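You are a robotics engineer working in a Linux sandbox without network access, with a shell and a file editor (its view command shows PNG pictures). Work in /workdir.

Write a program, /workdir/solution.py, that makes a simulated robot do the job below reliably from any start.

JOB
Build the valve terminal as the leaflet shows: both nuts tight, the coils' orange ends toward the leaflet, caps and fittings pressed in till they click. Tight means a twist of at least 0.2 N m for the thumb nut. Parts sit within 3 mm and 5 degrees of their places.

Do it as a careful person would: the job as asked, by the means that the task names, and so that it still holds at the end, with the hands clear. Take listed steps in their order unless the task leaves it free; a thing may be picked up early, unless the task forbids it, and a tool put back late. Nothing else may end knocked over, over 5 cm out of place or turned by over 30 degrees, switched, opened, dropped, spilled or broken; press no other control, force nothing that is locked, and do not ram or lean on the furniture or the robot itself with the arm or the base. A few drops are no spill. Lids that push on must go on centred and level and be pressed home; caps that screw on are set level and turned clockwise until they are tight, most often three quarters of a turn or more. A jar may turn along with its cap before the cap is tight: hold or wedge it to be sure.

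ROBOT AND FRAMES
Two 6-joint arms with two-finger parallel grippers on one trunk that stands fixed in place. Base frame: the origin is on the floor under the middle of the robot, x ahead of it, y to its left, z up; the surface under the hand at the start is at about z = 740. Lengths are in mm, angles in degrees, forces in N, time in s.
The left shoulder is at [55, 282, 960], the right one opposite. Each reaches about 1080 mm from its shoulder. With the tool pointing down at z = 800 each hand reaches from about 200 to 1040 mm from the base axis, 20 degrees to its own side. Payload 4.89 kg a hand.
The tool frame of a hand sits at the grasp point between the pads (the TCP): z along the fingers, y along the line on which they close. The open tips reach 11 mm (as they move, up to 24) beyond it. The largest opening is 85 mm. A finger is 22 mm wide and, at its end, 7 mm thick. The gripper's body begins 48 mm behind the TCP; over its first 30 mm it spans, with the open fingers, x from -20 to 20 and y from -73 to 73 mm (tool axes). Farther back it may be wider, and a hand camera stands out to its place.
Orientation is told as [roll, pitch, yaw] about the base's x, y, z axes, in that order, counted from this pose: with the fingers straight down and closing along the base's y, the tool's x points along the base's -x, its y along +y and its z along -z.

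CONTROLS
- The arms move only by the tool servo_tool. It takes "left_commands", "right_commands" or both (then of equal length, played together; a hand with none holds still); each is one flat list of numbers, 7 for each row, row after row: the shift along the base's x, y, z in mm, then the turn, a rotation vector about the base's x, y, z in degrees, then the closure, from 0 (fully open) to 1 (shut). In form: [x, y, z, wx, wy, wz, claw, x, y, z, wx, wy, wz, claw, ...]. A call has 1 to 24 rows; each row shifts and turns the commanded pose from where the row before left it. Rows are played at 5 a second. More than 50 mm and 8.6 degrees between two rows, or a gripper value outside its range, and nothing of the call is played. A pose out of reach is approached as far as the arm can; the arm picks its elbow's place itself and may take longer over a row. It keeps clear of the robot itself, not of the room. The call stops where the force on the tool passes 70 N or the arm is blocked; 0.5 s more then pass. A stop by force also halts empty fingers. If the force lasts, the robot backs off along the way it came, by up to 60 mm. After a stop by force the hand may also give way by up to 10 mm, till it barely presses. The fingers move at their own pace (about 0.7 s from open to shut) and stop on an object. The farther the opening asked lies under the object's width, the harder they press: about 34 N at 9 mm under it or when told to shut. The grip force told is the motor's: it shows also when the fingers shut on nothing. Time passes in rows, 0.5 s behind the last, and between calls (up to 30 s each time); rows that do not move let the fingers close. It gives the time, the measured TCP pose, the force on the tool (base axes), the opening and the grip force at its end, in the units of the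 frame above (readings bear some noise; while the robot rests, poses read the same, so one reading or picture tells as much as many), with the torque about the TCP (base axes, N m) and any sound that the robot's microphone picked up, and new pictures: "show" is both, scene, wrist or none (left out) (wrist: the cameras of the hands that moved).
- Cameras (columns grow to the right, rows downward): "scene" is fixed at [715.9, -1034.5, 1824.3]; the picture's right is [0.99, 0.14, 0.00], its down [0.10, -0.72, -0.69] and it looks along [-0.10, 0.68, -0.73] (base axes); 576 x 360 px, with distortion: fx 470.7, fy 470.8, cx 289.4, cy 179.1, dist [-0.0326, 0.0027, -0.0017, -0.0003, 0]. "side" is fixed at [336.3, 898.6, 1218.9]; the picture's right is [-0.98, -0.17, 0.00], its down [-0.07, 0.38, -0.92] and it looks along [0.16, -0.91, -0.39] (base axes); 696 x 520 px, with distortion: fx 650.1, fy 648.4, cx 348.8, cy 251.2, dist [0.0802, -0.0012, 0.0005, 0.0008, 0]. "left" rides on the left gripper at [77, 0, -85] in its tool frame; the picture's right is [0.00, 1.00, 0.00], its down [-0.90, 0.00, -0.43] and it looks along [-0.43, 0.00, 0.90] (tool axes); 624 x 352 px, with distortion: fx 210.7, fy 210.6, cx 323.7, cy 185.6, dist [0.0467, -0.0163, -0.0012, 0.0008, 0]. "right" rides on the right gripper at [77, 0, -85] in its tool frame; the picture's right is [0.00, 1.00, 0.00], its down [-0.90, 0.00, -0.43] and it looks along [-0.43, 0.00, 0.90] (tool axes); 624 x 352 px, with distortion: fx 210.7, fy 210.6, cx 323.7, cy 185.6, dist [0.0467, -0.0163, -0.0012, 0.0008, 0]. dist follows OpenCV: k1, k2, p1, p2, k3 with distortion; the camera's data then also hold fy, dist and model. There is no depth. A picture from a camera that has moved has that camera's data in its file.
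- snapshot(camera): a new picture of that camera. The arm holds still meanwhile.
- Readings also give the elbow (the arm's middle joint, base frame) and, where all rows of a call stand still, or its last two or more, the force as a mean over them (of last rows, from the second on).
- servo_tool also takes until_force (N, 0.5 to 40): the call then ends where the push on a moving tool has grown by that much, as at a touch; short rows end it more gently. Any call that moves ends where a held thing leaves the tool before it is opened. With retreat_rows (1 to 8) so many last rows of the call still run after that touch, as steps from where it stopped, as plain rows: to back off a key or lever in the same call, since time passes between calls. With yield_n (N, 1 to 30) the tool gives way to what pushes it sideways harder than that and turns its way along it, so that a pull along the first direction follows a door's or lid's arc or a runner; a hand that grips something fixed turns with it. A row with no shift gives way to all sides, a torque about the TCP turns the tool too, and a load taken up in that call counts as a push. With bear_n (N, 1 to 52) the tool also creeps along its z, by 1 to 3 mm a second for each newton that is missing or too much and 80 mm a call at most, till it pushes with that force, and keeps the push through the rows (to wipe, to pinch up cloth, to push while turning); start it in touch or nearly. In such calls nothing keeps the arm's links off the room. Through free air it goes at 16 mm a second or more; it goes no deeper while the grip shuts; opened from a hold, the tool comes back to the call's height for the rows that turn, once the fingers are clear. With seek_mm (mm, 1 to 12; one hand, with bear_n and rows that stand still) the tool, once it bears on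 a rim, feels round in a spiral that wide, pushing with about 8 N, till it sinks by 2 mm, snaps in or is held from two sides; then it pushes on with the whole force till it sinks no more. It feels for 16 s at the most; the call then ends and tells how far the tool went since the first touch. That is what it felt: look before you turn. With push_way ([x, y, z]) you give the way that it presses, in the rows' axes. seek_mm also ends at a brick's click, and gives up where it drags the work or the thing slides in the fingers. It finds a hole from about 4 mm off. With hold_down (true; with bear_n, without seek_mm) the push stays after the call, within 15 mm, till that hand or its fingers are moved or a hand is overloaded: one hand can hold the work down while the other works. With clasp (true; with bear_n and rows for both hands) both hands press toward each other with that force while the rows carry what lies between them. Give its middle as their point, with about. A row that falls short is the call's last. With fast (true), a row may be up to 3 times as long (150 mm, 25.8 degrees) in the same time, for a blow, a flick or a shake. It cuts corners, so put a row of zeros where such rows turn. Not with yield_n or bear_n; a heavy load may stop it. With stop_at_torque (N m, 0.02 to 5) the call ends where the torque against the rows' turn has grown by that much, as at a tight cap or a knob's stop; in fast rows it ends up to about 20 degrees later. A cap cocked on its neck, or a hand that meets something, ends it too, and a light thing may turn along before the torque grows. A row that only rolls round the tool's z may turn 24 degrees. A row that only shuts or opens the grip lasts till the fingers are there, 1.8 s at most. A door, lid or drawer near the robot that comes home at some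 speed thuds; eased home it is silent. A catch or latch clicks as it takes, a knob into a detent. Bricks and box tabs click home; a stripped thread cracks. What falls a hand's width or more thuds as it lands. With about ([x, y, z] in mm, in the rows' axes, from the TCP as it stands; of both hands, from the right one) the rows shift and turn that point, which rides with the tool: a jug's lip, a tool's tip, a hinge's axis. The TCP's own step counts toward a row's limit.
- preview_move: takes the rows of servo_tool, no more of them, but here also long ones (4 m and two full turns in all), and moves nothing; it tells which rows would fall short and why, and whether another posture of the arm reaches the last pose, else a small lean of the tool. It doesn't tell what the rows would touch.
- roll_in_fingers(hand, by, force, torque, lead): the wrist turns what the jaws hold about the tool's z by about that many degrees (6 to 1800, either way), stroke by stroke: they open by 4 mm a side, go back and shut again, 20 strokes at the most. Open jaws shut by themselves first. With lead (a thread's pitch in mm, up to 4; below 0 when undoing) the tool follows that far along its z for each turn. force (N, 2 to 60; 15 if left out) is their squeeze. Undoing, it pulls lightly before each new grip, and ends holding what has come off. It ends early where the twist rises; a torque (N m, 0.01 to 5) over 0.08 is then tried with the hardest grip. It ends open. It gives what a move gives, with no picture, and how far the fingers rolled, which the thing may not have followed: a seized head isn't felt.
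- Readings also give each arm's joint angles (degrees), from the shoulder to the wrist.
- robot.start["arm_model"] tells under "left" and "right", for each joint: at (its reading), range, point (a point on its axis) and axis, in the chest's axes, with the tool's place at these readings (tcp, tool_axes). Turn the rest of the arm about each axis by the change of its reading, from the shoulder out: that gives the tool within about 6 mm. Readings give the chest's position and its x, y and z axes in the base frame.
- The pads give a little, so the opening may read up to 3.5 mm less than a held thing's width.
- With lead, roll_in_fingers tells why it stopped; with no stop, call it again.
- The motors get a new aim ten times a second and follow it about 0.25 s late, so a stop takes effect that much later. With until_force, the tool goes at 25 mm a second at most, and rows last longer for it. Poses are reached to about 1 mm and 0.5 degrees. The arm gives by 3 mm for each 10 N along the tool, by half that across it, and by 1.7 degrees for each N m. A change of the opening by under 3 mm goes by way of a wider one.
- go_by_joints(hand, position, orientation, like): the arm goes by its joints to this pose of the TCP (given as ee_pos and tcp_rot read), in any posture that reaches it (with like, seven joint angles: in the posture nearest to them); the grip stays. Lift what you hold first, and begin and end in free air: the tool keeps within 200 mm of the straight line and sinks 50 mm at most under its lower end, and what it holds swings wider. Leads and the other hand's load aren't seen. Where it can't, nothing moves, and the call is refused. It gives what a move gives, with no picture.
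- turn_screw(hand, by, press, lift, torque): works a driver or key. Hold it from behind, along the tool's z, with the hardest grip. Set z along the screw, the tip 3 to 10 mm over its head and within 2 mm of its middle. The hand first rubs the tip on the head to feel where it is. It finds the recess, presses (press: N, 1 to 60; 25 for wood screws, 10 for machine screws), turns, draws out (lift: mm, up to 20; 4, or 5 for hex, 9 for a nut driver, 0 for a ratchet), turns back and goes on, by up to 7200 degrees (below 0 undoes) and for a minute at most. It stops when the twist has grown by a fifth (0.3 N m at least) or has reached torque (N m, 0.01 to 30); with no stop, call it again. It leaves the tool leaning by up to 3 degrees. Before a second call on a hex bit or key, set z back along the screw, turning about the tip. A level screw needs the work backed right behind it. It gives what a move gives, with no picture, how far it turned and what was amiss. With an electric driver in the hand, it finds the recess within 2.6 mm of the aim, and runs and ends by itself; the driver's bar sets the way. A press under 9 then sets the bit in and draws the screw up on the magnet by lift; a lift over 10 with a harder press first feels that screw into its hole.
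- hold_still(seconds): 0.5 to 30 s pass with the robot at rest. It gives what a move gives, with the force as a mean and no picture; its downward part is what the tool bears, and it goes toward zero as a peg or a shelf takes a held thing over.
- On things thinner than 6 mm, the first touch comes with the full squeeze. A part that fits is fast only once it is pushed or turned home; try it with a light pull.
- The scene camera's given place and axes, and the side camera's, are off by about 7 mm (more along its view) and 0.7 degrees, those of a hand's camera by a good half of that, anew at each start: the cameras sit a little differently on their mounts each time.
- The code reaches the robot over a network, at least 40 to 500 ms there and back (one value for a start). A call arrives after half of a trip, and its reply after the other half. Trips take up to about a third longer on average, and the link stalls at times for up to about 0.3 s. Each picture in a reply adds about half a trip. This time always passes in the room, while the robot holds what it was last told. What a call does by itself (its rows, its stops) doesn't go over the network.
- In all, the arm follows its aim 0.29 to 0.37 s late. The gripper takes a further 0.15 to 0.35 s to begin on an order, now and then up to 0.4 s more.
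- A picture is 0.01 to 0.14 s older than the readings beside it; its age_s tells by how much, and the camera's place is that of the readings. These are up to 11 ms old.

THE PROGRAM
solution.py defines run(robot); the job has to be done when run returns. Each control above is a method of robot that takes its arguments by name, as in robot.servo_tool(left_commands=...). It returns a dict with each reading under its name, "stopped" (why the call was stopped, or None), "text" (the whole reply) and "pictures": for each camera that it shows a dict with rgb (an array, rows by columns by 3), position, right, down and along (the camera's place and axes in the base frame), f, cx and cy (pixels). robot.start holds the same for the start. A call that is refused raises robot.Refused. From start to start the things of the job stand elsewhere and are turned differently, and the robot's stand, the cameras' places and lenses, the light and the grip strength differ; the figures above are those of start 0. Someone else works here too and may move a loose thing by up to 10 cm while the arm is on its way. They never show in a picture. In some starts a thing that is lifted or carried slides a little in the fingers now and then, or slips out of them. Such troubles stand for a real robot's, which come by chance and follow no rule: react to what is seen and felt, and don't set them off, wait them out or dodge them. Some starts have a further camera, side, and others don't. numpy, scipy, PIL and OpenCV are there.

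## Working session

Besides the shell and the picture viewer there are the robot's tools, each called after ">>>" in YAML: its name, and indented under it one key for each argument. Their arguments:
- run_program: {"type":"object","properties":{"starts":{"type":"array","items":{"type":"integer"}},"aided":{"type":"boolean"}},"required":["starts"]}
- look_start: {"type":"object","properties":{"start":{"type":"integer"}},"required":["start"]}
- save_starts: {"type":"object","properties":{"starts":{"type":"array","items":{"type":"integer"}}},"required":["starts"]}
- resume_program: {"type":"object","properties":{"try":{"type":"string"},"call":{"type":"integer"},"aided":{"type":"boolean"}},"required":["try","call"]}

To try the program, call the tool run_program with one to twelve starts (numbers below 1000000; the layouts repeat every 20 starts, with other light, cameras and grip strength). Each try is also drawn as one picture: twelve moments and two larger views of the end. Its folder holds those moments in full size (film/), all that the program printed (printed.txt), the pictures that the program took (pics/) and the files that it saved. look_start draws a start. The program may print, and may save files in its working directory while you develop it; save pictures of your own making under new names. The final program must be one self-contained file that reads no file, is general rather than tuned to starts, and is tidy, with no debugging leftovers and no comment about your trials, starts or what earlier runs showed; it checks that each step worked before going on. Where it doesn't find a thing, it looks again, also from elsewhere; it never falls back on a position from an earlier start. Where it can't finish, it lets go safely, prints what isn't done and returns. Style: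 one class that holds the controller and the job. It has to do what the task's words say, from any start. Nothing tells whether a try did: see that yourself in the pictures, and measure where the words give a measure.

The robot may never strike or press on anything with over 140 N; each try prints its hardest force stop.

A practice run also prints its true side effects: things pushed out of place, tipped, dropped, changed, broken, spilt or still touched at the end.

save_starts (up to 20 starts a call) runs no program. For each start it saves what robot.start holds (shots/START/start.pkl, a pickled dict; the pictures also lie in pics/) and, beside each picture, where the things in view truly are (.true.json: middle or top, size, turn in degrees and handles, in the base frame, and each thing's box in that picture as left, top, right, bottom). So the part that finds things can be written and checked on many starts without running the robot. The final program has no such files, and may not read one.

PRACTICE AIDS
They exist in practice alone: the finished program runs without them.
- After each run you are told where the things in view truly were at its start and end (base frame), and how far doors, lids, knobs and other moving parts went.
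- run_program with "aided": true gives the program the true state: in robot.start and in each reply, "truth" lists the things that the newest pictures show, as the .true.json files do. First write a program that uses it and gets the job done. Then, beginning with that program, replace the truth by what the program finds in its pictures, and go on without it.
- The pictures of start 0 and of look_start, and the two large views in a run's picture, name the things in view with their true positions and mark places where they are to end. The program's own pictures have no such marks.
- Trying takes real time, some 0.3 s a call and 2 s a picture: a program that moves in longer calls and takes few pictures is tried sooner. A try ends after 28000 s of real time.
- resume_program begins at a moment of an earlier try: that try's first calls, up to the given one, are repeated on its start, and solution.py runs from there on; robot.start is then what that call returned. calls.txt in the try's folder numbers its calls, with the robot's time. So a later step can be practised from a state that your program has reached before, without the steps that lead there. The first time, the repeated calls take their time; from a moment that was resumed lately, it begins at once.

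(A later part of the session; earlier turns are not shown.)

```bash
cd /workdir; cat src/f_* src/g_*
```

```text
    # Planning

    def cells(self, points):
        """The cells of the height maps under points."""
        index = np.clip((points[..., :2] - MAP_CORNER) / CELL + 0.5, 0, np.array(MAP_SIZE) - 1).astype(int)
        return index[..., 0], index[..., 1]

    def relief(self, things):
        """A map of the height of the table and of these things on it."""
        top = np.full(MAP_SIZE, self.table, np.float32)
        for model, pose in things:
            normals = model.normals @ pose[:3, :3].T
            offsets = model.offsets + normals @ pose[:3, 3] + 0.4 * (abs(normals[:, 2]) < 0.5)
            rise = np.where(abs(normals[:, 2]) < 1e-6, 1e-6, normals[:, 2])
            for (_, low, high), first, flat in zip(model.solids, model.first, model.flat):
                if not flat:
                    faces = slice(first, first + len(low) + 2)
                    rows, columns = (slice(index.min(), index.max() + 1) for index in self.cells(apply(pose, np.vstack([low, high]))))
                    heights = (offsets[faces] - (np.moveaxis(np.mgrid[rows, columns], 0, -1) * CELL + MAP_CORNER) @ normals[faces, :2].T) / rise[faces]
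                    roof, floor = heights[..., rise[faces] > 0].min(-1), heights[..., rise[faces] < 0].max(-1)
                    top[rows, columns] = np.maximum(top[rows, columns], np.where(roof >= floor, roof, 0))
        return top

    def obstacles(self, things):
        """Height maps grown by each of the margins, and one grown by the radius of the wrist."""
        top = self.relief(things)
        disc = lambda radius: cv2.getStructuringElement(cv2.MORPH_ELLIPSE, (2 * int(radius / CELL) + 1,) * 2)
        grown = [cv2.dilate(top + np.float32(1 + margin / 2 * (top > self.table + TRAY_FLOOR + 2)), disc(margin)) for margin in MARGINS]
        return NS(top=top, grown=np.stack(grown, -1), wide=cv2.dilate(top, np.ones((int(100 / CELL),) * 2)))

    def posture(self, hand, poses):
        """The arm at tool poses: its stretch from shoulder to wrist, its last and first joint angles and the middles of its wrist's housings."""
        axis, shoulder = poses[..., :3, 2], self.shoulder[hand]
        wrist = poses[..., :3, 3] - WRIST * axis - shoulder
        pan = np.arctan2(wrist[..., 1], wrist[..., 0]) + SIDE[hand] * np.arcsin(np.minimum(WRIST_OFFSET / norm(wrist[..., :2], axis=-1), 1))
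        across = np.stack([-np.sin(pan), np.cos(pan), 0 * pan], -1)
        out = unit(np.cross(axis, across))
        arm = wrist - WRIST_LINK * out + SIDE[hand] * WRIST_OFFSET * across
        roll = np.arctan2(-(poses[..., :3, 1] * out).sum(-1), -(poses[..., :3, 0] * out).sum(-1))
        housings = shoulder + np.stack([wrist, wrist - WRIST_LINK * out, arm], -2)
        return NS(stretch=norm(arm, axis=-1), roll=np.degrees(roll), pan=np.degrees(pan), housings=housings)

    def room(self, obstacles, poses, width):
        """How many of the margins the hand keeps at each pose."""
        points = apply(poses, hand_points(round(width)))
        return (points[..., 2:] > obstacles.grown[self.cells(points)]).all(1).sum(1)

    def costs(self, hand, obstacles, poses, width, rise):
        """How awkward each tool pose is, when it is come to from that much higher; endless where it cannot be taken."""
        lean = np.degrees(np.arccos(np.clip(-poses[:, 2, 2], -1, 1)))
        arm, above = self.posture(hand, poses), self.posture(hand, raised(poses, rise))
        stretch, fold = np.maximum(arm.stretch, above.stretch) / LONGEST, SHORTEST / np.minimum(arm.stretch, above.stretch)
        cost = (lean / 22) ** 2 + (arm.roll / 130) ** 4 + abs(arm.roll) / 400 + stretch ** 2 + 2 * stretch ** 30 + 2 * fold ** 8
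        usable = (lean < 58) & (stretch < 1) & (fold < 1) & (abs(arm.roll) < 166)
        usable &= (norm((arm.housings - self.shoulder[OTHER[hand]])[..., :2], axis=2) > SHOULDER_ROOM).all(1)
        usable &= (arm.housings[..., 2] - 62 > obstacles.wide[self.cells(arm.housings)]).all(1)
        cost[~usable] = np.inf
        if usable.any():
            cost[usable] += np.array(MARGIN_COSTS)[self.room(obstacles, poses[usable], width + 2 * LEAST_GAP)]
        return cost

    def plan(self, part, goals, pose=None, obstacles=None):
        """The cheapest way to take a part and bring it to one of the goal poses, or None."""
        obstacles = obstacles or self.obstacles(self.things(part))
        sources = likewise(part.kind, part.pose if pose is None else pose)
        askew = 5 * (1 - np.eye(len(sources), len(goals))) * (part.kind == 'gauge' and tilt(part.pose) < 5)
        best = None
        for grasp in grasps(part.kind):
            if best and grasp.cost + 1 >= best.cost:
                break
            picks, places = sources @ grasp.tool, goals @ grasp.tool
            if max(picks[:, 2, 2].min(), places[:, 2, 2].min()) > -0.53:
                continue
            for hand in HANDS:
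                there = self.costs(hand, obstacles, places, grasp.width, KINDS[part.kind].lead + 10) + self.misgivings(places)
                if np.isfinite(there.min()):
                    here = self.costs(hand, obstacles, picks, grasp.width, LOOK_RISE) + self.misgivings(picks)
                    costs = grasp.cost + here[:, None] + there + askew + 0.2 * (hand != self.busy)
                    source, goal = np.unravel_index(costs.argmin(), costs.shape)
                    if costs.min() < (best.cost if best else np.inf):
                        best = NS(cost=costs.min(), hand=hand, grasp=grasp, pick=picks[source], source=sources[source], goal=goals[goal], goals=goals)
        if best:
            kept = self.room(obstacles, best.pick[None], best.grasp.width + 2 * LEAST_GAP)[0]
            best.opening = best.grasp.width + 2 * (LEAST_GAP + min(MARGINS[kept - 1] / 2, 5))
        return best

    def misgivings(self, poses):
        """An extra cost for tool poses like those that have failed."""
        return sum(4 * np.exp(-(norm(poses[:, :2, 3] - tried[:2, 3], axis=1) / 15) ** 2) * (poses[:, :3, 1] @ tried[:3, 1]) ** 8 for tried in self.failed_poses)

    def spare_goals(self, part, rest):
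        """Poses on free table before the manifold in which a part can be laid down, its top to one side, where the hands can lean in."""
        taken = (self.relief(self.things(part)) > self.table + 1).astype(np.uint8)
        free = cv2.distanceTransform(1 - taken, cv2.DIST_L2, 5) * CELL
        spots = apply(self.deck, np.mgrid[-230:-90:10, -260:261:10, -DECK:1 - DECK].reshape(3, -1).T)
        needed = np.ptp(MODELS[part.kind].corners, axis=0).max() / 2 + 55
        spot = spots[np.argmax(np.minimum(free[self.cells(spots)], needed) - norm((spots[:, :2] - HANDY_SPOT) / [6, 14], axis=1))]
        turns = [turn(0, 0, yaw) @ rest for yaw in range(0, 360, 30)]
        poses = np.array([frame(spot - way @ MODELS[part.kind].middles[0], way) for way in turns if abs(way[0, 2]) < abs(way[1, 2]) + 0.01])
        poses[:, 2, 3] += self.table - lowest(part.kind, poses)
        return np.concatenate([likewise(part.kind, pose)[::12] for pose in poses]) if part.kind in ROUND else poses

    def route(self, hand, goal):
        """Corners of a way to a tool pose: a low arch that clears everything, with what the hand holds."""
        start, end = self.attitude(hand, self.tool(hand)), self.attitude(hand, goal)
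        obstacles = self.obstacles(self.things())
        points = hand_points(round(max(self.width(hand), FULL_WIDTH * (1 - self.claw[hand]) if not self.load else 0)))
        if self.load and self.load.hand == hand:
            points = np.vstack([points, apply(self.load.grip, skin(self.load.part.kind))])
        corners, front = [start, end], self.deck[0, 3] + 150
        if norm(end[:2] - start[:2]) > 160 or abs(end[5] - start[5]) > 60:
            corners[1:1] = [np.r_[front, corner[1:]] for corner in (start, end) if corner[0] > front + 30]
        legs = [np.linspace(first, second, int(norm(second[:2] - first[:2]) / 12 + norm(second[3:] - first[3:]) / 6) + 2)[1:]
                for first, second in zip(corners, corners[1:])]
        steps = np.vstack([start, *legs])
        swept = apply(np.array([self.pose_of(step) for step in steps]), points)
        needed = (obstacles.grown[self.cells(swept)] - swept[..., 2:] + steps[:, 2, None, None]).max(1) + 10
        needed = np.where(needed < np.maximum(needed[:, :1], max(start[2], end[2])) + 60, needed, 0).max(1)
        heights = np.maximum(steps[:, 2], maximum_filter1d(needed, 7))
        bends = [0]
        while bends[-1] < len(steps) - 1:
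            ahead = heights[bends[-1]:]
            bends.append(len(steps) - 1 - np.argmax(((ahead[1:] - ahead[0]) / np.arange(1, len(ahead))).round(3)[::-1]))
        steps[:, 2] = np.interp(np.arange(len(steps)), bends, heights[bends])
        return [*steps[sorted({*bends, *np.cumsum([len(leg) for leg in legs])})], end]

    # Surveying

    def spot_manifold(self, views):
        """Matches the pattern of the four gaskets. Gives how well it agrees and the manifold's rough pose."""
        xs, ys = np.arange(250, 1050, 2.0), np.arange(-700, 700, 2.0)
        plane = np.stack(np.broadcast_arrays(xs[:, None], ys, self.table + DECK), -1)
        best = (0, None)
        for view in views:
            grey = sample(view.image.mean(2), project(view, plane))
            for yaw in range(-24, 25, 4):
                x, y = np.moveaxis(np.moveaxis(np.mgrid[-46:47:2, -112:113:2], 0, -1) @ turn(0, 0, yaw)[:2, :2], -1, 0)
                pattern = cv2.GaussianBlur(1 - np.float32((abs(x) < 40) & (abs(y) < 90) & (abs(y % 50 - 25) < 13)), (0, 0), 1)
                _, score, _, (column, row) = cv2.minMaxLoc(cv2.matchTemplate(grey, pattern, cv2.TM_CCOEFF_NORMED))
                if score > best[0]:
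                    best = score, frame(plane[row + 23, column + 56], turn(0, 0, yaw))
        return best

    def set_deck(self, pose):
        self.deck, self.table = pose, pose[2, 3] - DECK
        self.fixtures.update({'manifold': pose, 'posts': pose, 'surroundings': pose, 'cup tray': pose @ frame(CUP_TRAY)})

    def find_manifold(self):
        score, pose = self.spot_manifold([self.look(hand) for hand in HANDS])
        for hand, x, y in (('left', 560, 120), ('right', 560, -200), ('left', 720, 200), ('right', 720, -320)):
            if score > 0.8:
                break
            self.park(OTHER[hand])
            self.set_opening(hand, 0)
            self.move(hand, frame((x, y, self.table + 300), DOWN), still=2, show=True)
            self.parked.discard(hand)
            score, pose = max((score, pose), self.spot_manifold([self.look(hand)]), key=lambda match: match[0])
        if score < 0.65:
            raise self.Trouble('the manifold is not to be seen')
        self.set_deck(pose)

    def calibrate(self, views):
        """Finds the manifold's pose and both cameras' mounts together, then their colour balance. Gives the share of edges met."""
        slack, drift = [30, 30, 6, 0.01, 0.01, 10] + [10, 10, 10, 2, 2, 2] * 2, np.zeros(18)
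        for reach in (12, 9, 7, 5, 3, 2, 2, 1.5):
            rows = []
            for view in views:
                view.pose = view.wrist @ self.mount[view.hand]
                points, pull, miss, weight = edge_misses(view, MODELS['manifold'], self.deck, reach, [(MODELS['posts'], self.deck)])
                mounts = [-levers(view.pose, points, pull) * (hand == view.hand) for hand in HANDS]
                rows.append((np.hstack([levers(self.deck, points, pull), *mounts]), miss, weight))
            step, _ = robust_step(*map(np.concatenate, zip(*rows)), reach / 5, slack, drift)
            drift += step
            self.set_deck(self.deck @ twist(step[:6]))
            self.mount = {hand: self.mount[hand] @ twist(part) for hand, part in zip(HANDS, step[6:].reshape(2, 6))}
        for hand in HANDS:
            pixels = np.vstack([view.rgb[view.open > 0][::7] for view in views if view.hand == hand]).astype(float)
            bluish = np.log((pixels[:, 2] + 4) / (pixels[:, 0] + 4))
            self.balance[hand] = np.float32(TABLE_COLOUR / np.median(pixels[(bluish > 0.04) & (bluish < 0.7) & (pixels[:, 1] > 50)], 0))
        for view in views:
            self.develop(view)
        return min(fit([view for view in views if view.hand == hand][:4], MODELS['manifold'], self.deck, [0.01] * 6,
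                       [(MODELS['posts'], self.deck)], (1.5,))[1] for hand in HANDS)

    def sweep(self, jitter):
        """Views of the manifold from all round and of the whole bench, by both hands."""
        views = []
        for hand in sorted(HANDS, key=lambda hand: hand != self.busy):
            side, shift = SIDE[hand], self.random.uniform(-jitter, jitter, 3) * [1, 1, 0]
            for yaw, lean in ((0, 22), (80, 15), (125, 0), (-90, -20)):
                views.append(self.look_at(hand, self.deck[:3, 3] + shift, yaw * side, (0, lean), 220))
            for x, y, lean in ((60, 120, 0), (190, 290, -12), (190, 410, -12), (10, 390, 0), (-175, 370, 0), (-175, 125, 0)):
                rotation = turn(0, lean, 0) @ DOWN
                views.append(self.look_from(hand, frame(self.deck[:3, 3] + shift + [x, y * side, 235] - rotation @ LENS, rotation)))
        return views

    def circle(self, place):
        """Views of one place from three sides."""
        hand = min(HANDS, key=lambda hand: norm(place - self.shoulder[hand]))
        yaws = (0, 60, -60) if place[0] > self.deck[0, 3] + 150 else (0, 100, -100)
        return [self.look_at(hand, np.r_[place[:2], self.table + 15], yaw, (0, 0), 230) for yaw in yaws]

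    def survey(self):
        """Finds the furniture and all loose parts anew; where one is missing or in doubt, looks again from elsewhere."""
        views = [] if self.focus is None else self.circle(self.focus)
        loose = [part for part in self.parts if not part.seated]
        for jitter, spare in ((0, 5), (50, 10), (70, 15)):
            views += self.sweep(jitter)
            self.calibrated = self.calibrated or self.calibrate(views) > 0.5
            if self.calibrated:
                self.find_furniture(views)
                self.find_parts(views, spare)
                doubtful = [part for part in loose if part.pose is not None and (part.merit < SURE_MERIT or tilt(part.pose) > 1)]
                for part in doubtful:
                    views += self.circle(middle(part.kind, part.pose))
                if doubtful:
                    self.find_parts(views, spare)
                if all(part.merit > FAIR_MERIT for part in loose):
                    break
        if not self.calibrated:
            raise self.Trouble('the cameras cannot be calibrated on the manifold')
        self.focus = None

    def dispute(self, part, why):
        """Notes that a part is not as it was believed to be."""
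        self.disputed.append((part.kind, part.pose))
        self.focus, part.seated = middle(part.kind, part.pose), False
        raise self.Trouble(f'the {part.kind} {why}')

    def confirm(self, view, part):
        """Checks in a close view, if that shows the place, that a part lies where it is believed to, and refines its pose."""
        others = self.screens(part.pose[:3, 3], part)
        if self.best_views([view], middle(part.kind, part.pose), others=others):
            resting = abs(part.pose[2, :3]).max() > 0.9999 or abs(part.pose[2, 2]) < 0.01
            slack = [3, 3, 0.05, 0.05, 0.05, 4] if resting else [1.5, 1.5, 0.3, 1, 1, 2]
            pose, share = fit([view], MODELS[part.kind], part.pose, slack, others, (6, 4, 3, 2, 1.5))
            value = merit([view], part.kind, pose, share, others)
            self.note('confirm', part.kind, round(value, 2), round(share, 2), (pose - part.pose)[:3, 3].round(1))
            if value < 0.3 / (1 + 2 * self.disputes(part.kind, part.pose)):
                self.dispute(part, 'is not where it was')
            part.pose = pose
            self.check_way_up([view], part, value, others)

    def check_way_up(self, views, part, value, others):
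        """Makes sure that a part, seen with this merit, would not fit the views far better if it were turned over."""
        if part.kind in MARKS:
            pose, share = fit(views, MODELS[part.kind], turned_over(part.kind, part.pose), [1, 1, 1, 0.05, 0.05, 1], others, (2, 1.5))
            if merit(views, part.kind, pose, share, others) > max(1.5 * value, FAIR_MERIT):
                self.dispute(part, 'is the other way up')

    def note(self, *items):
        pass
```

```bash
cd /workdir; sed -n 1,250p src/h_*
```

```text
    # Handling

    def aim(self, part, plan):
        """Goes over a part and looks at it and its neighbours once more. Gives the plan, made to fit what is seen."""
        for _ in range(3):
            self.set_opening(plan.hand, plan.opening)
            self.travel(plan.hand, raised(plan.pick, LOOK_RISE), still=2, show=True)
            view, place = self.look(plan.hand), middle(part.kind, part.pose)
            for other in self.parts:
                if other.pose is not None and not other.seated and norm(middle(other.kind, other.pose) - place) < 70:
                    self.confirm(view, other)
            sources = likewise(part.kind, part.pose)
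            plan.source = sources[np.argmax((sources[:, :3, :3] * plan.source[:3, :3]).sum((1, 2)))]
            plan.pick = plan.source @ plan.grasp.tool
            if self.room(self.obstacles(self.things(part)), plan.pick[None], plan.opening)[0] > 0:
                return plan
            plan = self.plan(part, plan.goals)
            if not plan:
                break
        raise self.Trouble(f'there is no room to grip the {part.kind}')

    def take(self, part, plan):
        """Picks a part up. Gives the plan that was followed."""
        plan = self.aim(part, plan)
        hand, pick, self.focus = plan.hand, plan.pick, middle(part.kind, part.pose)
        top = apply(plan.source, np.vstack(MODELS[part.kind].solids[0][1:]))[:, 2].max()
        entry = raised(pick, np.clip(top + 6 - apply(pick, hand_points(round(plan.opening)))[:, 2].min(), 15, 45))
        for pose in (entry, pick):
            if not self.lower(hand, pose):
                self.trim(hand, pose, 0.8)
            elif self.tool(hand)[2, 3] > pick[2, 3] + 2:
                self.failed_poses.append(pick)
                self.dispute(part, 'could not be reached: the fingers met something')
        grip = inv(plan.grasp.tool)
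        grip[[0, 2], 3] += (apply(inv(self.tool(hand)), middle(part.kind, plan.source)) - middle(part.kind, grip))[[0, 2]]
        self.open_to(hand, 0)
        self.note('gripped', part.kind, self.width(hand), round(plan.grasp.width, 1))
        if -4.5 < self.width(hand) - plan.grasp.width < 2.5:
            self.load, pose, part.pose = NS(hand=hand, part=part, grip=grip, width=self.width(hand)), part.pose, None
            stuck_on = self.rim_under(part.kind, pose)
            if (not stuck_on or self.pull_off(stuck_on)) and not self.ease_out():
                return plan
            self.load, part.pose = None, pose
        self.failed_poses.append(pick)
        self.open_to(hand, plan.opening)
        self.dispute(part, 'could not be taken')

    def ease_out(self):
        """Lifts the gripped part, with a step aside from whatever stands close by or overhangs it. Gives why that was stopped, or None."""
        load, grown = self.load, self.obstacles(self.things()).grown[..., :3]
        tool = self.tool(load.hand)
        points = apply(raised(tool, 16), np.vstack([hand_points(round(load.width)), apply(load.grip, skin(load.part.kind))]))
        shifts = [turn(0, 0, bearing)[:, 0] * distance for distance in (0, 3, 6, 9) for bearing in range(0, 360, 30)]
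        shift = max(shifts, key=lambda shift: (points[:, 2:] > grown[self.cells(points + shift)]).all(0).sum())
        self.note('ease', shift.round(1))
        corners = [self.attitude(load.hand, frame(offset) @ tool) for offset in (6 * UP, shift + 14 * UP, shift + 22 * UP)]
        return self.follow(load.hand, corners, step=5, still=0, until_force=20)

    def rim_under(self, kind, pose):
        """The tray whose rim runs through the foot of a part, which may then be wedged on it; or None."""
        for name in set(TRAYS) & set(self.fixtures):
            ring = (MODELS[name].corners.max(0) - [1.5, 1.5, 0]) * np.array([[1, 1, 1], [-1, 1, 1], [-1, -1, 1], [1, -1, 1]])
            rim = np.linspace(ring, np.roll(ring, 1, 0), 200).reshape(-1, 1, 3) - np.outer((0.4, 1.5, 2.6), UP)
            if within(kind, apply(inv(pose) @ self.fixtures[name], rim), -1).any():
                return name

    def tray_hold(self, name, hand):
        """The pose at which a hand's shut tips best hold a tray down against the other hand's pull, or None."""
        other = OTHER[hand]
        pose, half, pulling = self.fixtures[name], MODELS[name].corners.max(0)[:2], self.tool(other)
        pulled = apply(inv(pose), pulling[:3, 3])[:2]
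        poses, leverage = [], []
        for spot in product(*[np.linspace(20 - limit, limit - 20, int(limit / 7)) for limit in half]):
            place = apply(pose, (*spot, TRAY_FLOOR))
            away = (place - pulling[:3, 3]) * [1, 1, 0]
            for lean, yaw in product((20, 35), range(0, 360, 45)) if 50 < norm(away) < 170 else ():
                rotation = turn(*lean * unit(np.cross(UP, away))) @ turn(0, 0, yaw) @ DOWN
                poses.append(frame(place - rotation[:, 2] * tip_reach(0) + [0, 0, 12], rotation))
                leverage.append(np.r_[(half - pulled) / (half - spot), (half + pulled) / (half + spot)].max())
        costs = 6 * np.array(leverage) + self.costs(hand, self.obstacles(self.things()), np.array(poses), -2 * LEAST_GAP, 60)
        taken = KDTree(np.vstack([apply(raised(pulling, rise), hand_points(round(self.width(other)))) for rise in (0, 25)]))
        for index in np.argsort(costs)[:np.isfinite(costs).sum()]:
            wrists = self.posture(hand, poses[index]).housings[:, None] - self.posture(other, pulling).housings
            if norm(wrists, axis=2).min() > 190 and taken.query(apply(poses[index], hand_points(0)), distance_upper_bound=45)[0].min() > 40:
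                return poses[index]

    def pull_off(self, name):
        """Eases the gripped part off a tray's rim by a light, steady pull while the other hand holds the tray down."""
        hand, helper = self.load.hand, OTHER[self.load.hand]
        pose = self.tray_hold(name, helper)
        self.note('hold', name, helper, pose is not None and self.attitude(helper, pose).round())
        start, pull, holding = self.tool(hand)[2, 3], 0, False
        if pose is not None:
            self.set_opening(helper, 0)
            self.parked.discard(helper)
            holding = not self.follow(helper, self.route(helper, raised(pose, 40))) and self.lower(helper, raised(pose, -18), force=4)
        try:
            for _ in range(40):
                if holding and self.reply[helper + '_force'][2] < 1.5 * STEADY_PULL:
                    self.press(helper, 2.5 * STEADY_PULL, hold_down=True)
                self.servo(hand, [[0, 0, np.clip((STEADY_PULL - pull) / 4, 0, 2), 0, 0, 0]] + [[0] * 6] * 3)
                if -self.reply[hand + '_force'][2] > STEADY_PULL / 2:
                    self.reply = self.robot.hold_still(seconds=15)
                pull = -self.reply[hand + '_force'][2]
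                self.note('pull', pull, self.tool(hand)[2, 3] - start)
                if pull < 3 and self.tool(hand)[2, 3] > start + TRAY_RIM:
                    return True
            return False
        finally:
            if pose is not None:
                self.lift(helper, 60)
                self.park(helper)

    def check_grip(self, disturbed):
        """Sees where the held part sits in the fingers; it may have sunk or swung between the pads, above all if it was disturbed."""
        load = self.load
        view, kind = self.look(load.hand), load.part.kind
        model, pose = MODELS[kind], view.tool @ load.grip
        axes = frame(middle(kind, pose), view.tool[:3, :3])
        sinking = np.outer(np.arange(2, 14, 1.5), np.r_[-view.tool[2, :3] * [1, 0, 1], 0, 0, 0])
        swinging = self.random.normal(size=(400, 6)) * [4, 0, 4, 0, 9, 0] * self.random.random((400, 1))
        options = []
        for steps, slack, weight in (([], [0.7, 0.2, 0.15, 0.05, 0.3, 0.1], 1), (sinking, [0.15, 0.2, 2, 0.05, 0.5, 0.1], 0.87),
                                     (swinging, [3, 0.2, 3, 0.05, 6, 0.1], 0.88 if disturbed else 0.74)):
            trials = np.array([axes @ twist(step) @ inv(axes) @ pose for step in [np.zeros(6), *steps]])
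            for index in {0, *np.argsort(-resemblance([view], model, trials))[:4]}:
                fitted, share = fit([view], model, trials[index], slack, axes=axes)
                options.append((weight * (merit([view], kind, fitted, share) + 0.1), fitted))
        value, fitted = max(options, key=lambda option: option[0])
        self.note('in hand', kind, round(options[0][0], 2), round(value, 2), (inv(axes) @ fitted @ inv(pose) @ axes)[:3, 3].round(1), rotvec((inv(axes) @ fitted @ inv(pose) @ axes)[:3, :3])[1].round(1))
        load.grip = inv(view.tool) @ (read_dial([view], fitted) if kind == 'gauge' else fitted)

    def hover(self, goal, goals, height, disturbed=False):
        """Brings the held part over its goal, by what a look at it shows. Gives the goal, which may be another of the same worth."""
        load = self.load
        first = raised(goal, height + 5) @ inv(load.grip)
        self.travel(load.hand, first, step=30, still=2, show=True)
        self.check_grip(disturbed)
        costs = self.costs(load.hand, self.obstacles(self.things()), np.concatenate([goal[None], goals]) @ inv(load.grip), load.width, height)
        if not np.isfinite(costs.min()):
            raise self.Trouble(f'there is no room to set the {load.part.kind} down as it is now held')
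        if not np.isfinite(costs[0]):
            goal = goals[costs.argmin() - 1]
        second = raised(goal, height + 5) @ inv(load.grip)
        if norm(rotvec(first[:3, :3].T @ second[:3, :3])) > 6:
            self.travel(load.hand, second, step=30)
        self.trim(load.hand, raised(second, -5))
        return goal

    def let_go(self):
        """Opens the fingers and rises. The part is then believed to be where it was held. Gives a view of it."""
        load, self.load = self.load, None
        load.part.pose = self.tool(load.hand) @ load.grip
        self.open_to(load.hand, load.width + 2 * LEAST_GAP + 2)
        self.lift(load.hand, 20, step=7, still=0)
        self.lift(load.hand, 40, step=20, still=2, show=True)
        return self.look(load.hand)

    def offset(self, goal):
        """How far the held part still is beside its goal, and how far above it."""
        shift = (self.tool(self.load.hand) @ self.load.grip - goal)[:3, 3]
        return norm(shift[:2]), shift[2]

    def press(self, hand, force, **options):
        """Pushes straight down with a force, then eases off."""
        self.servo(hand, [[0] * 6] * 4, bear_n=force, push_way=[0, 0, -1], **options)

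    def thread(self, goal, attempt):
        """Lowers the held part onto its goal; where it is caught on the way, feels for the hole. Gives whether it got there."""
        load, self.heard = self.load, ''
        hand, kind, spec = load.hand, load.part.kind, KINDS[load.part.kind]
        home = lambda: self.offset(goal)[0] < 4.5 and (self.offset(goal)[1] < 1.8 or spec.clicks and 'snap' in self.heard)
        sideways = unit(np.cross(self.tool(hand)[:3, 1], UP))
        for shift in (0, 1.5, -1.5, 3, -3, 0) if kind in FITTINGS else [(0, 0, 1.5, -1.5)[attempt]]:
            pose = frame(shift * sideways) @ goal @ inv(load.grip)
            if norm((self.tool(hand) - pose)[:2, 3]) > 0.6:
                self.lift(hand, spec.lead - self.offset(goal)[1], step=6, still=0)
                self.trim(hand, raised(pose, spec.lead))
            self.lower(hand, raised(pose, -3), force=4, step=2.5)
            self.note('lowered', kind, round(self.offset(goal)[1], 1), self.heard)
            if self.offset(goal)[1] < STEM - 4:
                break
        for _ in range(4):
            beside, above = self.offset(goal)
            if home() or beside > 4.5:
                break
            self.press(hand, 16 if spec.clicks else 10, seek_mm=2.5 + attempt / 2)
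            self.note('sought', kind, np.round(self.offset(goal), 1), self.heard)
            if self.offset(goal)[1] > above - 2:
                break
        return home() or not spec.clicks and max(self.offset(goal)) < 4.5

    def insert(self, plan):
        """Puts the held part on its seat, aiming anew as often as it misses, and presses it in if it is to click."""
        hand, part, spec, goal = self.load.hand, self.load.part, KINDS[self.load.part.kind], plan.goal
        resting = NUT_TRAVEL if part.kind == 'nut' else 0
        for attempt in range(4):
            goal = self.hover(goal, plan.goals, spec.lead, attempt > 0)
            self.focus = goal[:3, 3]
            if self.thread(raised(goal, resting), attempt):
                break
            self.lift(hand, spec.lead + 5 - self.offset(goal)[1], step=6)
        else:
            raise self.Trouble(f'the {part.kind} does not go onto its seat')
        if spec.clicks and 'snap' not in self.heard:
            self.press(hand, 25)
            self.note('pressed', part.kind, round(self.offset(goal)[1], 1), self.heard)
        view = self.let_go()
        part.pose = raised(goal, resting)
        if not self.seen_home([view], part) or spec.clicks and 'snap' not in self.heard:
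            self.push_home(part)

    def inspect(self, views, part):
        """Looks for a part at its seat. Gives the merit, and how far above the seat and how far turned it is seen."""
        others = self.screens(part.pose[:3, 3], part)
        pose, share = fit(views, MODELS[part.kind], part.pose, [0.3, 0.3, 4, 0.1, 0.1, 6], others)
        found = merit(views, part.kind, pose, share, others), pose[2, 3] - part.pose[2, 3], wrap(heading(pose) - heading(part.pose))
        self.note('inspect', part.kind, np.round(found, 2))
        self.check_way_up(views, part, found[0], others)
        return found

    def seen_home(self, views, part):
        value, rise, _ = self.inspect(views, part)
        return value > 0.3 and abs(rise) < 2

    def come_over(self, part, poses, opening):
        """Brings the better hand, open so far, over the best of these tool poses at a part. Gives the hand and the pose, or None."""
        obstacles = self.obstacles(self.things(part))
        costs = np.array([self.costs(hand, obstacles, poses, opening - 2 * LEAST_GAP, 30) - 0.5 * (hand == self.busy) for hand in HANDS])
        if np.isfinite(costs.min()):
            index, which = np.unravel_index(costs.argmin(), costs.shape)
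            self.set_opening(HANDS[index], opening)
            self.travel(HANDS[index], raised(poses[which], 22))
            self.trim(HANDS[index], raised(poses[which], 22), 0.7)
            return HANDS[index], poses[which]

    def push_home(self, part):
        """Pushes on top of a part with the finger tips, where they can get at it, and feels whether it is then at its seat's height."""
        spec = KINDS[part.kind]
        tips = frame((0, 0, spec.top + tip_reach(spec.straddle)), DOWN)
        chosen = self.come_over(part, likewise('nut', part.pose) @ tips, spec.straddle)
        if chosen:
            hand, pose = chosen
            self.heard = ''
            if self.lower(hand, raised(pose, -4), force=4, step=2.5):
                self.press(hand, 30 if spec.clicks else 8)
            rise = self.tool(hand)[2, 3] - pose[2, 3]
            self.note('pushed', part.kind, round(rise, 1), self.heard)
            self.lift(hand, 30)
```

```bash
cd /workdir; sed -n 250,470p src/h_*; cat dev/build.py dev/hook.py
```

```text
            self.lift(hand, 30)
            if abs(rise) > 2.2:
                self.dispute(part, 'is not on its seat')

    def feel_twist(self, hand, pose):
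        """Turns a nut on in small steps with the hardest grip, by more than one of its flats. Gives the greatest twist that it bore."""
        self.trim(hand, pose, 0.7)
        self.open_to(hand, 0)
        greatest = 0
        for _ in range(11):
            self.servo(hand, [[0, 0, 0, 0, 0, -3.5]])
            greatest = max(greatest, self.reply[hand + '_torque'][2])
            if greatest >= NUT_TORQUE:
                break
        self.open_to(hand, 38)
        self.trim(hand, pose, 0.7)
        return greatest

    def tighten(self, part):
        """Runs a nut down its stud till the twist rises, and checks that it has come all the way."""
        part.pose = self.deck @ part.seat
        chosen = self.come_over(part, likewise('nut', part.pose) @ frame((0, 0, 31.5), DOWN), 36)
        if not chosen:
            self.dispute(part, 'cannot be got at')
        hand, pose = chosen
        if self.lower(hand, pose):
            self.dispute(part, 'cannot be got at')
        self.trim(hand, pose, 0.7)
        for _ in range(6):
            self.reply = self.robot.roll_in_fingers(hand=hand, by=1080, lead=1, torque=NUT_TORQUE)
            self.set_opening(hand, self.width(hand))
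            reached = NUT_TORQUE if 'rose to the torque' in self.reply['text'] else self.feel_twist(hand, pose)
            self.note('twist', reached)
            if reached >= 1.2 * TIGHT:
                break
        self.lift(hand, 60, still=2, show=True)
        if reached < TIGHT:
            raise self.Trouble('the nut does not get tight')
        if not self.seen_home([self.look(hand)], part):
            self.push_home(part)

    def square(self, part):
        """Turns a coil straight on its tube by shutting the fingers on its flat sides."""
        chosen = self.come_over(part, likewise('bar', part.pose) @ frame((0, 0, 36), DOWN), 40)
        if chosen:
            hand, pose = chosen
            if not self.lower(hand, pose):
                self.trim(hand, pose)
                self.open_to(hand, 20)
                self.open_to(hand, 34)
            self.lift(hand, 40)

    def lay_aside(self, part, seats):
        """Lays a part on free table, nearer to upright if it is not, or lets it tip that way. Gives whether that could be planned."""
        rests = sorted([*restings(part.kind), turn(45 if part.kind == 'bar' else 105, 0, 0)], key=lambda rest: -rest[2, 2])
        if part.kind in FITTINGS:
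            rests = rests[1:2] + rests[:1]
        for rest in rests:
            goals = self.spare_goals(part, rest)
            if part.kind in FITTINGS:
                goals = np.array([goal for goal in goals if self.plan(part, seats, goal)] or goals)
            plan = self.plan(part, goals)
            if plan:
                self.set_down(self.take(part, plan))
                return True
        return False

    def set_down(self, plan):
        load = self.load
        goal = self.hover(plan.goal, plan.goals, 12)
        self.lower(load.hand, raised(goal, -4) @ inv(load.grip), force=2, step=1.5)
        self.let_go()
        self.find_again(load.part, [goal])

    def find_again(self, part, expected):
        """Looks from three sides for a part that has been moved to one of these poses and may have tipped over there."""
        kind, self.focus = part.kind, middle(part.kind, part.pose)
        views, part.pose = self.circle(middle(kind, expected[-1])), None
        start = [np.array(expected), *self.guesses(kind, 0, middle(kind, expected[-1]), None)]
        found = self.search(views, kind, [start], self.relief(self.things()))
        if not found or found[0][1] < FAIR_MERIT:
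            raise self.Trouble(f'the {kind} is not where it was put')
        part.pose = found[0][0]

    def drag(self, part, goals):
        """Slides a part, with shut finger tips on its top, to where it can be gripped. Gives whether there is such a place."""
        obstacles, centre = self.obstacles(self.things(part)), middle(part.kind, part.pose)
        fixed = self.relief([(MODELS[name], pose) for name, pose in self.fixtures.items()] + [(MODELS[other.kind], other.pose) for other in self.parts if other.seated])
        standing = self.relief([(MODELS[other.kind], other.pose) for other in self.parts if other is not part and other.pose is not None and other.kind in FITTINGS])
        points, top = apply(part.pose, skin(part.kind)), apply(part.pose, np.vstack(MODELS[part.kind].solids[0][1:]))[:, 2].max()
        points = points[points[:, 2] < points[:, 2].min() + 12]
        pushes = np.array([frame([*centre[:2], top + tip_reach(0)], turn(0, 0, yaw) @ DOWN) for yaw in range(-180, 180, 15)])
        options, best = [], None
        for distance, bearing in product((8, 14, 20, 26, 32, 40, 55), range(0, 360, 30)):
            shift = turn(0, 0, bearing)[:, 0] * distance
            swept = points + np.linspace(0.3, 1, 12)[:, None, None] * shift
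            blocked = [(ground[self.cells(swept)] > swept[..., 2] + 2).any() for ground in (fixed, standing, obstacles.top)]
            if not blocked[0]:
                options.append((distance / 15 + 8 * blocked[1] + 3 * blocked[2], shift))
        for cost, shift in sorted(options, key=lambda option: option[0]):
            if best and cost + 4 > best[0]:
                break
            plan = self.plan(part, goals, frame(shift) @ part.pose, obstacles)
            for hand in HANDS if plan else ():
                costs = sum(self.costs(hand, obstacles, frame(share * shift) @ pushes, -2 * LEAST_GAP, 30) for share in (0, 0.5, 1)) / 6
                if cost + plan.cost + costs.min() < (best[0] if best else np.inf):
                    best = cost + plan.cost + costs.min(), hand, pushes[costs.argmin()], shift
        if not best:
            return False
        _, hand, push, shift = best
        self.note('drag', part.kind, hand, shift.round(), round(best[0], 1))
        self.set_opening(hand, 0)
        self.travel(hand, raised(push, 50), still=2, show=True)
        self.confirm(self.look(hand), part)
        self.lower(hand, raised(push, 15))
        self.trim(hand, raised(push, 15), 0.8)
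        if not self.lower(hand, raised(push, -5), force=4, step=2.5):
            self.dispute(part, 'is not under the fingers')
        count = int(norm(shift) / 3) + 1
        self.servo(hand, [[0] * 6] * 3 + [[*(shift + unit(shift)) / count, 0, 0, 0]] * count, bear_n=8)
        self.lift(hand, 30)
        self.find_again(part, [frame(share * shift) @ part.pose for share in np.linspace(0, 1.1, 12)])
        return True

    # The job

    def over_seat(self, part, goals):
        """Whether a loose part has come to stand on or in this seat, and has not been found amiss there."""
        offsets = inv(goals) @ part.pose
        near = (norm(offsets[:, :2, 3], axis=1) < 3) & (abs(offsets[:, 2, 3] - 3) < 6) & (np.trace(offsets[:, :3, :3], axis1=1, axis2=2) > 2.95)
        return near.any() and self.disputes(part.kind, goals[0]) < 2

    def fill(self, slot):
        """Brings a part of the right kind to a seat, by way of a better place if it cannot be brought directly."""
        kind, goals = slot.kind, likewise(slot.kind, self.deck @ slot.seat)
        for attempt in range(6):
            loose = [part for part in self.parts if part.kind == kind and not part.seated and part.pose is not None]
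            loose = [part for part in loose if (abs(apply(inv(self.deck), middle(kind, part.pose))[:2]) < [55, 185]).all()] or loose
            if not loose:
                raise self.Trouble(f'no {kind} is to be seen')
            there = [part for part in loose if self.over_seat(part, goals)]
            plans = [] if there else [(plan, part) for part in loose for plan in [self.plan(part, goals)] if plan]
            plan, part = min(plans, key=lambda item: item[0].cost) if plans else (None, (there or loose)[0])
            self.note('plan', kind, plan and (plan.hand, round(plan.cost, 1), plan.pick[:3, 3].round(), self.attitude(plan.hand, plan.pick)[3:].round(), self.attitude(plan.hand, plan.goal @ plan.grasp.tool)[3:].round(), round(plan.opening)))
            slot.pose, part.pose = part.pose, slot.pose
            if there:
                slot.pose = goals[0]
                return None if kind == 'nut' else self.push_home(slot)
            if kind == 'bar' and (not plan or plan.cost > 8 and not attempt) and self.drag(slot, goals):
                continue
            if plan:
                return self.insert(self.take(slot, plan))
            if not (self.lay_aside(slot, goals) or self.drag(slot, goals)):
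                break
        self.dispute(slot, 'cannot be gripped where it is')

    def audit(self):
        """Looks over all that is seated; pushes home what is in doubt and turns coils straight."""
        views = [self.look_at(self.busy, apply(self.deck, (0, y, 30)), yaw, (0, 0), 190) for y in (120, 0, -120) for yaw in (0, 100 * SIDE[self.busy])]
        for part in self.parts:
            if part.seated:
                value, rise, turned = self.inspect(self.best_views(views, apply(part.pose, (0, 0, KINDS[part.kind].top))), part)
                if part.kind == 'coil' and (abs(turned) > 2.5 or value < 0.25):
                    self.square(part)
                if value < 0.25 or abs(rise) > 2:
                    self.push_home(part)

    def recover(self):
        """Frees the hand after a trouble and finds everything anew."""
        self.lift(self.busy, 40)
        if self.load:
            load = self.load
            goals = np.concatenate([self.spare_goals(load.part, rest) for rest in restings(load.part.kind)])
            costs = self.costs(load.hand, self.obstacles(self.things()), goals @ inv(load.grip), load.width, 30) + 5 * (1 - goals[:, 2, 2])
            self.set_down(NS(goal=goals[costs.argmin()], goals=goals))
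        self.survey()

    def build(self):
        self.find_manifold()
        self.survey()
        troubles, upset = Counter(), False
        while True:
            try:
                if upset:
                    self.recover()
                upset = False
                for slot in self.parts:
                    if not slot.seated:
                        self.fill(slot)
                        if slot.kind == 'nut':
                            self.tighten(slot)
                        slot.seated = True
                return self.audit()
            except self.Trouble as trouble:
                print(f'Trouble: {trouble}.')
                step, upset = sum(part.seated for part in self.parts), True
                troubles[step] += 1
                if troubles[step] > MOST_TROUBLES:
                    raise

    def run(self):
        try:
            self.build()
        except (self.Trouble, self.robot.Refused) as trouble:
            print(f'Giving up: {trouble}.')
        if self.load:
            self.lower(self.load.hand, raised(self.tool(self.load.hand), -300), force=3)
            self.let_go()
        for hand in HANDS:
            self.park(hand)
        missing = [part.kind for part in self.parts if not part.seated]
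        print('Not done: ' + ', '.join(missing) + '.' if missing else 'The valve terminal is built.')


def run(robot):
    ValveTerminal(robot).run()
import sys, glob, pickle, base64, zlib
s = ''.join(open(f).read() for f in sorted(glob.glob('/workdir/src/*.py')))
a = sys.argv[1:]
if a[:1] == ['dev']:
    state, opts = None, dict(x.split('=') for x in a[1:])
    if 'run' in opts:   # resume with the state of the last event up to call n; the first `seated` parts are seated
        f = open(f'/workdir/runs/{opts["run"]}/events.pkl', 'rb')
        while True:
            try: e = pickle.load(f)
            except EOFError: break
            if e.n > int(opts['n']): break
            last = e
        for p in last.parts[:int(opts.get('seated', 0))]: p.seated = True
        tolist = lambda x: None if x is None else x.tolist()
        state = dict(mount={k: tolist(v) for k, v in last.mount.items()}, balance={k: tolist(v) for k, v in last.balance.items()}, fixtures={k: tolist(v) for k, v in last.fixtures.items()},
                     parts=[(tolist(p.pose), p.seated) for p in last.parts])
    s += f'\nSTATE = {state!r}\nOPTS = {opts!r}\n' + open('/workdir/dev/hook.py').read()
open('/workdir/solution.py', 'w').write(s); compile(s, 'solution.py', 'exec'); print(len(s.split('\n')), 'lines')


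import pickle, time, traceback
np.set_printoptions(suppress=True, linewidth=200, precision=2, legacy='1.25')
class Logged:
    def __init__(self, robot):
        self.r = robot; self.start = robot.start; self.Refused = robot.Refused; self.log = open('log.txt', 'w'); self.dump = open('replies.pkl', 'wb'); self.n = 0; self.t0 = time.time()
        pickle.dump(robot.start, self.dump)
    def __getattr__(self, name):
        def call(**kw):
            r = getattr(self.r, name)(**kw); self.n += 1
            small = dict(r); small['pictures'] = {c: dict(p, rgb=cv2.imencode('.png', p['rgb'])[1]) for c, p in (r.get('pictures') or {}).items()}
            pickle.dump((name, kw, small), self.dump); self.dump.flush()
            h = kw.get('hand') or ('left' if 'left_commands' in kw else 'right')
            extra = [x for x in r['text'].split('\n') if not x.startswith(('stops so far', 'left', 'right', 'chest', 'clock', 'picture'))]
            if name != 'snapshot':
                print(f'    #{self.n} {r["clock"]:.0f}s', h[0], name[:5], len(kw.get(h + '_commands', [])) // 7, {k: v for k, v in kw.items() if 'comm' not in k} or '', r[h + '_ee_pos'], r[h + '_tcp_rot'], 'F', r[h + '_force'], 'w', r[h + '_grip_width'], extra or '', file=self.log, flush=True)
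            return r
        return call
def run(robot):
    L = Logged(robot); job = ValveTerminal(L)
    job.note = lambda *a: print(f'[{L.n} {time.time() - L.t0:.0f}]', *a, file=L.log, flush=True)
    globals()['print'], plain = (lambda *a, **k: (plain(*a, **k), k or job.note('PRINT', *a))), __import__('builtins').print
    events = open('events.pkl', 'wb')
    pack = lambda v: NS(**{k: x for k, x in vars(v).items() if k not in ('image', 'open', 'rgb')}, png=cv2.imencode('.png', v.rgb)[1])
    def spy(name):
        method = getattr(job, name)
        def call(*a, **k):
            views = [job.look(job.load.hand)] if name == 'check_grip' else [a[0]] if isinstance(a[0], NS) else a[0] if name == 'inspect' or OPTS.get('full', 1) else []
            pickle.dump(NS(tag=name, n=L.n, views=[pack(v) for v in views], mount=job.mount, balance=job.balance, fixtures=job.fixtures, parts=job.parts, load=job.load,
                           args=[x for x in a if isinstance(x, NS) and not hasattr(x, 'rgb')]), events); events.flush()
            return method(*a, **k)
        setattr(job, name, call)
    for name in ('check_grip', 'confirm', 'inspect', 'find_parts'): spy(name)
    survey = job.survey
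    def logged_survey(*a):
        try: survey(*a)
        finally: job.note('survey', job.deck[:3, 3], *[p.kind[:3] + (' MISSING' if p.pose is None else ' %.2f' % p.merit + ('(%d,%d,%d t%.0f)' % (*p.pose[:3, 3], tilt(p.pose)) if tilt(p.pose) > 1 or p.merit < .5 or p.pose[2, 3] > 746 else '')) for p in job.parts if not p.seated])
    job.survey = logged_survey
    if STATE:
        job.mount = {k: np.array(v) for k, v in STATE['mount'].items()}; job.balance = {k: np.float32(v) for k, v in STATE['balance'].items()}
        job.fixtures = {k: np.array(v) for k, v in STATE['fixtures'].items()}; job.set_deck(job.fixtures['manifold']); job.calibrated = True
        for p, (pose, seated) in zip(job.parts, STATE['parts']): p.pose, p.seated = None if pose is None else np.array(pose), seated
        for h in HANDS: job.set_opening(h, job.width(h))
        job.busy = min(HANDS, key=lambda h: abs(job.tool(h)[1, 3] - job.deck[1, 3]))
        job.find_manifold = lambda: None
        def first():
            job.survey = logged_survey
            if OPTS.get('survey'): logged_survey()
        job.survey = first
    if OPTS.get('mislay') and not any(norm(np.subtract(robot.start['left_ee_pos'], p)) < .01 for p in [[495.1, 332.0, 1018.6], [629.1, 200.7, 1104.9], [585.5, 109.4, 1071.2], [543.4, 268.9, 1071.0]]):
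        def mislay():
            job.survey = logged_survey; logged_survey()
            rng = np.random.default_rng(int(sum(robot.start['left_ee_pos']) * 10 + abs(robot.start['right_ee_pos'][1]) * 10))
            for group in [(0, 1, 2, 3, 4, 5, 6), (5, 6, 7, 8), (11, 12, 13, 14), (15, 17, 18)]:
                part = job.parts[rng.choice(group)]; R = restings(part.kind)
                side = rng.choice([1, 3, 4, 5]) if len(R) == 6 else 1
                chain = [[R[side], turn(75, 0, 0)]] + ([[R[2], turn(165, 0, 0)]] if len(R) > 2 and part.kind not in ('silencer', 'green fitting') and rng.random() < .5 else [])
                try:
                    for rests in chain:
                        for rest in rests:
                            plan = part.pose is not None and job.plan(part, job.spare_goals(part, rest))
                            if plan:
                                job.set_down(job.take(part, plan)); job.note('MISLAID', part.kind, round(plan.cost), round(tilt(plan.goal)), '->', round(tilt(part.pose)), part.pose[:3, 3].round()); break
                except job.Trouble as t:
                    job.note('MISLAY trouble', t)
                    try: job.recover()
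                    except job.Trouble as t: job.note('MISLAY trouble', t)
            for p in job.parts: p.pose = p.pose if p.pose is not None and tilt(p.pose) < 30 else None
            job.focus = None; job.note('MISLAY done'); logged_survey()
        job.survey = mislay
    if OPTS.get('drop') and not any(norm(np.subtract(robot.start['left_ee_pos'], p)) < .01 for p in [[495.1, 332.0, 1018.6]]):
        rng = np.random.default_rng(int(sum(robot.start['left_ee_pos']) * 10 + abs(robot.start['right_ee_pos'][1]) * 10))
        todo = {int(rng.choice(g)) for g in [(0, 1, 2, 3), (4, 5, 6, 5, 6), (7, 8, 9, 10), (0, 1, 2, 3, 5, 6, 7, 8, 9, 10)][:int(OPTS['drop'])]}
        servo = job.servo
        def dropping(hand, rows, show=False, **k):
            i = job.load and [p is job.load.part for p in job.parts].index(True)
            if job.load and i in todo and show and not k and len(rows) > 4:
                todo.discard(i); cut = int(rng.integers(0, len(rows) - 2))
                if cut: servo(hand, rows[:cut])
                load, job.load = job.load, None
                job.note('DROP', load.part.kind, i, cut, len(rows), (job.tool(hand) @ load.grip)[:3, 3].round())
                job.set_opening(hand, load.width + 8); servo(hand, rows[cut:cut + 3]); job.open_to(hand, 0)
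                raise job.Trouble(f'the {load.part.kind} was dropped for practice')
            return servo(hand, rows, show, **k)
        job.servo = dropping
    class Enough(BaseException): pass
    fill = job.fill
    def limited_fill(slot):
        if [p is slot for p in job.parts].index(True) >= int(OPTS.get('until', 99)) or time.time() - L.t0 > float(OPTS.get('limit', 5000)): raise Enough()
        return fill(slot)
    job.fill = limited_fill
    try: job.run()
    except Enough: print('DEV STOP')
    except Exception: job.note(traceback.format_exc()); raise
```

```bash
cd /workdir; cat dev/nt.sh dev/cl.sh; ls runs | grep 022; for s in 68 70; do echo "== $s"; bash dev/nt.sh 022_start$s 0 9999 260 | grep -v -E "confirm|in hand|ease|gripped|lowered|inspect"; done
```

```text
# notes of a run: dev/nt.sh DIR FROM TO [width]
awk -v a=$2 -v b=$3 '/^\[/{n=substr($1,2)+0; if(n>=a&&n<=b) print}' runs/$1/log.txt | sed -E 's/array//g; s/^\[([0-9]+) [0-9]+\]/\1/; s/ [a-z]{3} 0\.[0-9]+( |$)/ /g; s/ [a-z]{3} 0\.[0-9]+( |$)/ /g; s/ [a-z]{3} 0\.[0-9]+( |$)/ /g; s/\.,/,/g; s/ +/ /g' | cut -c1-${4:-150}
# calls and notes: dev/cl.sh DIR FROM TO [width]
awk -v a=$2 -v b=$3 '{n=substr($1,2)+0; if(n>=a&&n<=b) print}' runs/$1/log.txt | sed -E "s/array//g; s/^\[([0-9]+) [0-9]+\]/\1/; s/\.,/,/g; s/ +/ /g; s/\{'show': 'wrist'\}/pic/; s/the force on the tool changed by as much as was asked.*/touch/; s/'until_force': /uf/" | cut -c1-${4:-170}
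022_start11
022_start31
022_start60
022_start61
022_start62
022_start63
022_start64
022_start65
022_start66
022_start67
022_start68
022_start70
== 68
24 survey [ 597.82 -109.99 763.39] coi 0.81 sil 0.72 
24 plan blue valve ('left', 2.7, ([607, 201, 787.]), ([-0, -0, 1.]), ([ 0, 0, -0.]), 41)
44 plan white valve ('left', 2.3, ([674, 140, 774.]), ([ 0, -0, 14.]), ([ 0, 0, -0.]), 41)
59 plan white valve ('right', 2.8, ([504, 226, 782.]), ([ 0, -0, 91.]), ([ 0, 0, -0.]), 41)
81 sought white valve [1.2 0. ] 
84 plan blue valve ('left', 5.3, ([683, 339, 782.]), ([-0, -0, -4.]), ([ 0, 0, -180.]), 41)
94 DROP blue valve 3 20 30 [614. -89. 844.]
96 PRINT Trouble: the blue valve was dropped for practice.
173 survey [ 597.82 -109.99 763.39] blu MISSING cap 0.79 
173 PRINT Trouble: no blue valve is to be seen.
247 survey [ 597.82 -109.99 763.39] blu MISSING cap 0.84 
247 PRINT Trouble: no blue valve is to be seen.
329 survey [ 597.82 -109.99 763.39] blu 0.28(672,-107,787 t151) cap 0.80 
329 plan blue valve None
330 PRINT Trouble: the blue valve is not where it was.
408 survey [ 597.82 -109.99 763.39] blu MISSING cap 0.81 
408 PRINT DEV STOP
== 70
24 survey [ 598.06 -109.85 763.94] coi 0.71 sil 0.74 
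24 plan blue valve ('left', 3.9, ([720, 144, 787.]), ([ 0, -0, -133.]), ([-0, -0, 0.]), 41)
42 plan white valve ('right', 2.8, ([399, 80, 771.]), ([ 0, 0, 153.]), ([-0, -0, 0.]), 41)
58 plan white valve ('left', 4.0, ([557, 370, 771.]), ([-0, -0, 7.]), ([ -0, -0, -180.]), 41)
75 plan blue valve ('left', 5.0, ([598, 217, 787.]), ([-0, 0, 0.]), ([ -0, -0, -180.]), 41)
82 DROP blue valve 3 22 31 [ 598. -120. 845.]
84 PRINT Trouble: the blue valve was dropped for practice.
116 survey [ 598.06 -109.85 763.94] blu 0.41(608,-124,789 t73) bar 0.78(666,-100,743 t4) cap 0.79 
116 plan blue valve ('right', 25.2, ([636, -59, 823.]), ([-28, 2, 91.]), ([45, 0, 90.]), 15)
122 PRINT Trouble: the blue valve could not be taken.
215 survey [ 598.06 -109.85 763.94] blu 0.43(613,-113,805 t151) cap 0.83 
215 plan blue valve None
216 PRINT Trouble: the blue valve is not where it was.
305 survey [ 598.06 -109.85 763.94] blu 0.41(608,-126,803 t90) cap 0.84 
305 plan blue valve None
305 drag blue valve right [55. 0. 0.] 22.1
314 PRINT Trouble: the blue valve is not where it was put.
347 survey [ 598.06 -109.85 763.94] blu 0.45(682,-123,760 t89) bar 0.50(667,-84,739 t0) cap 0.79 
347 PRINT DEV STOP
```

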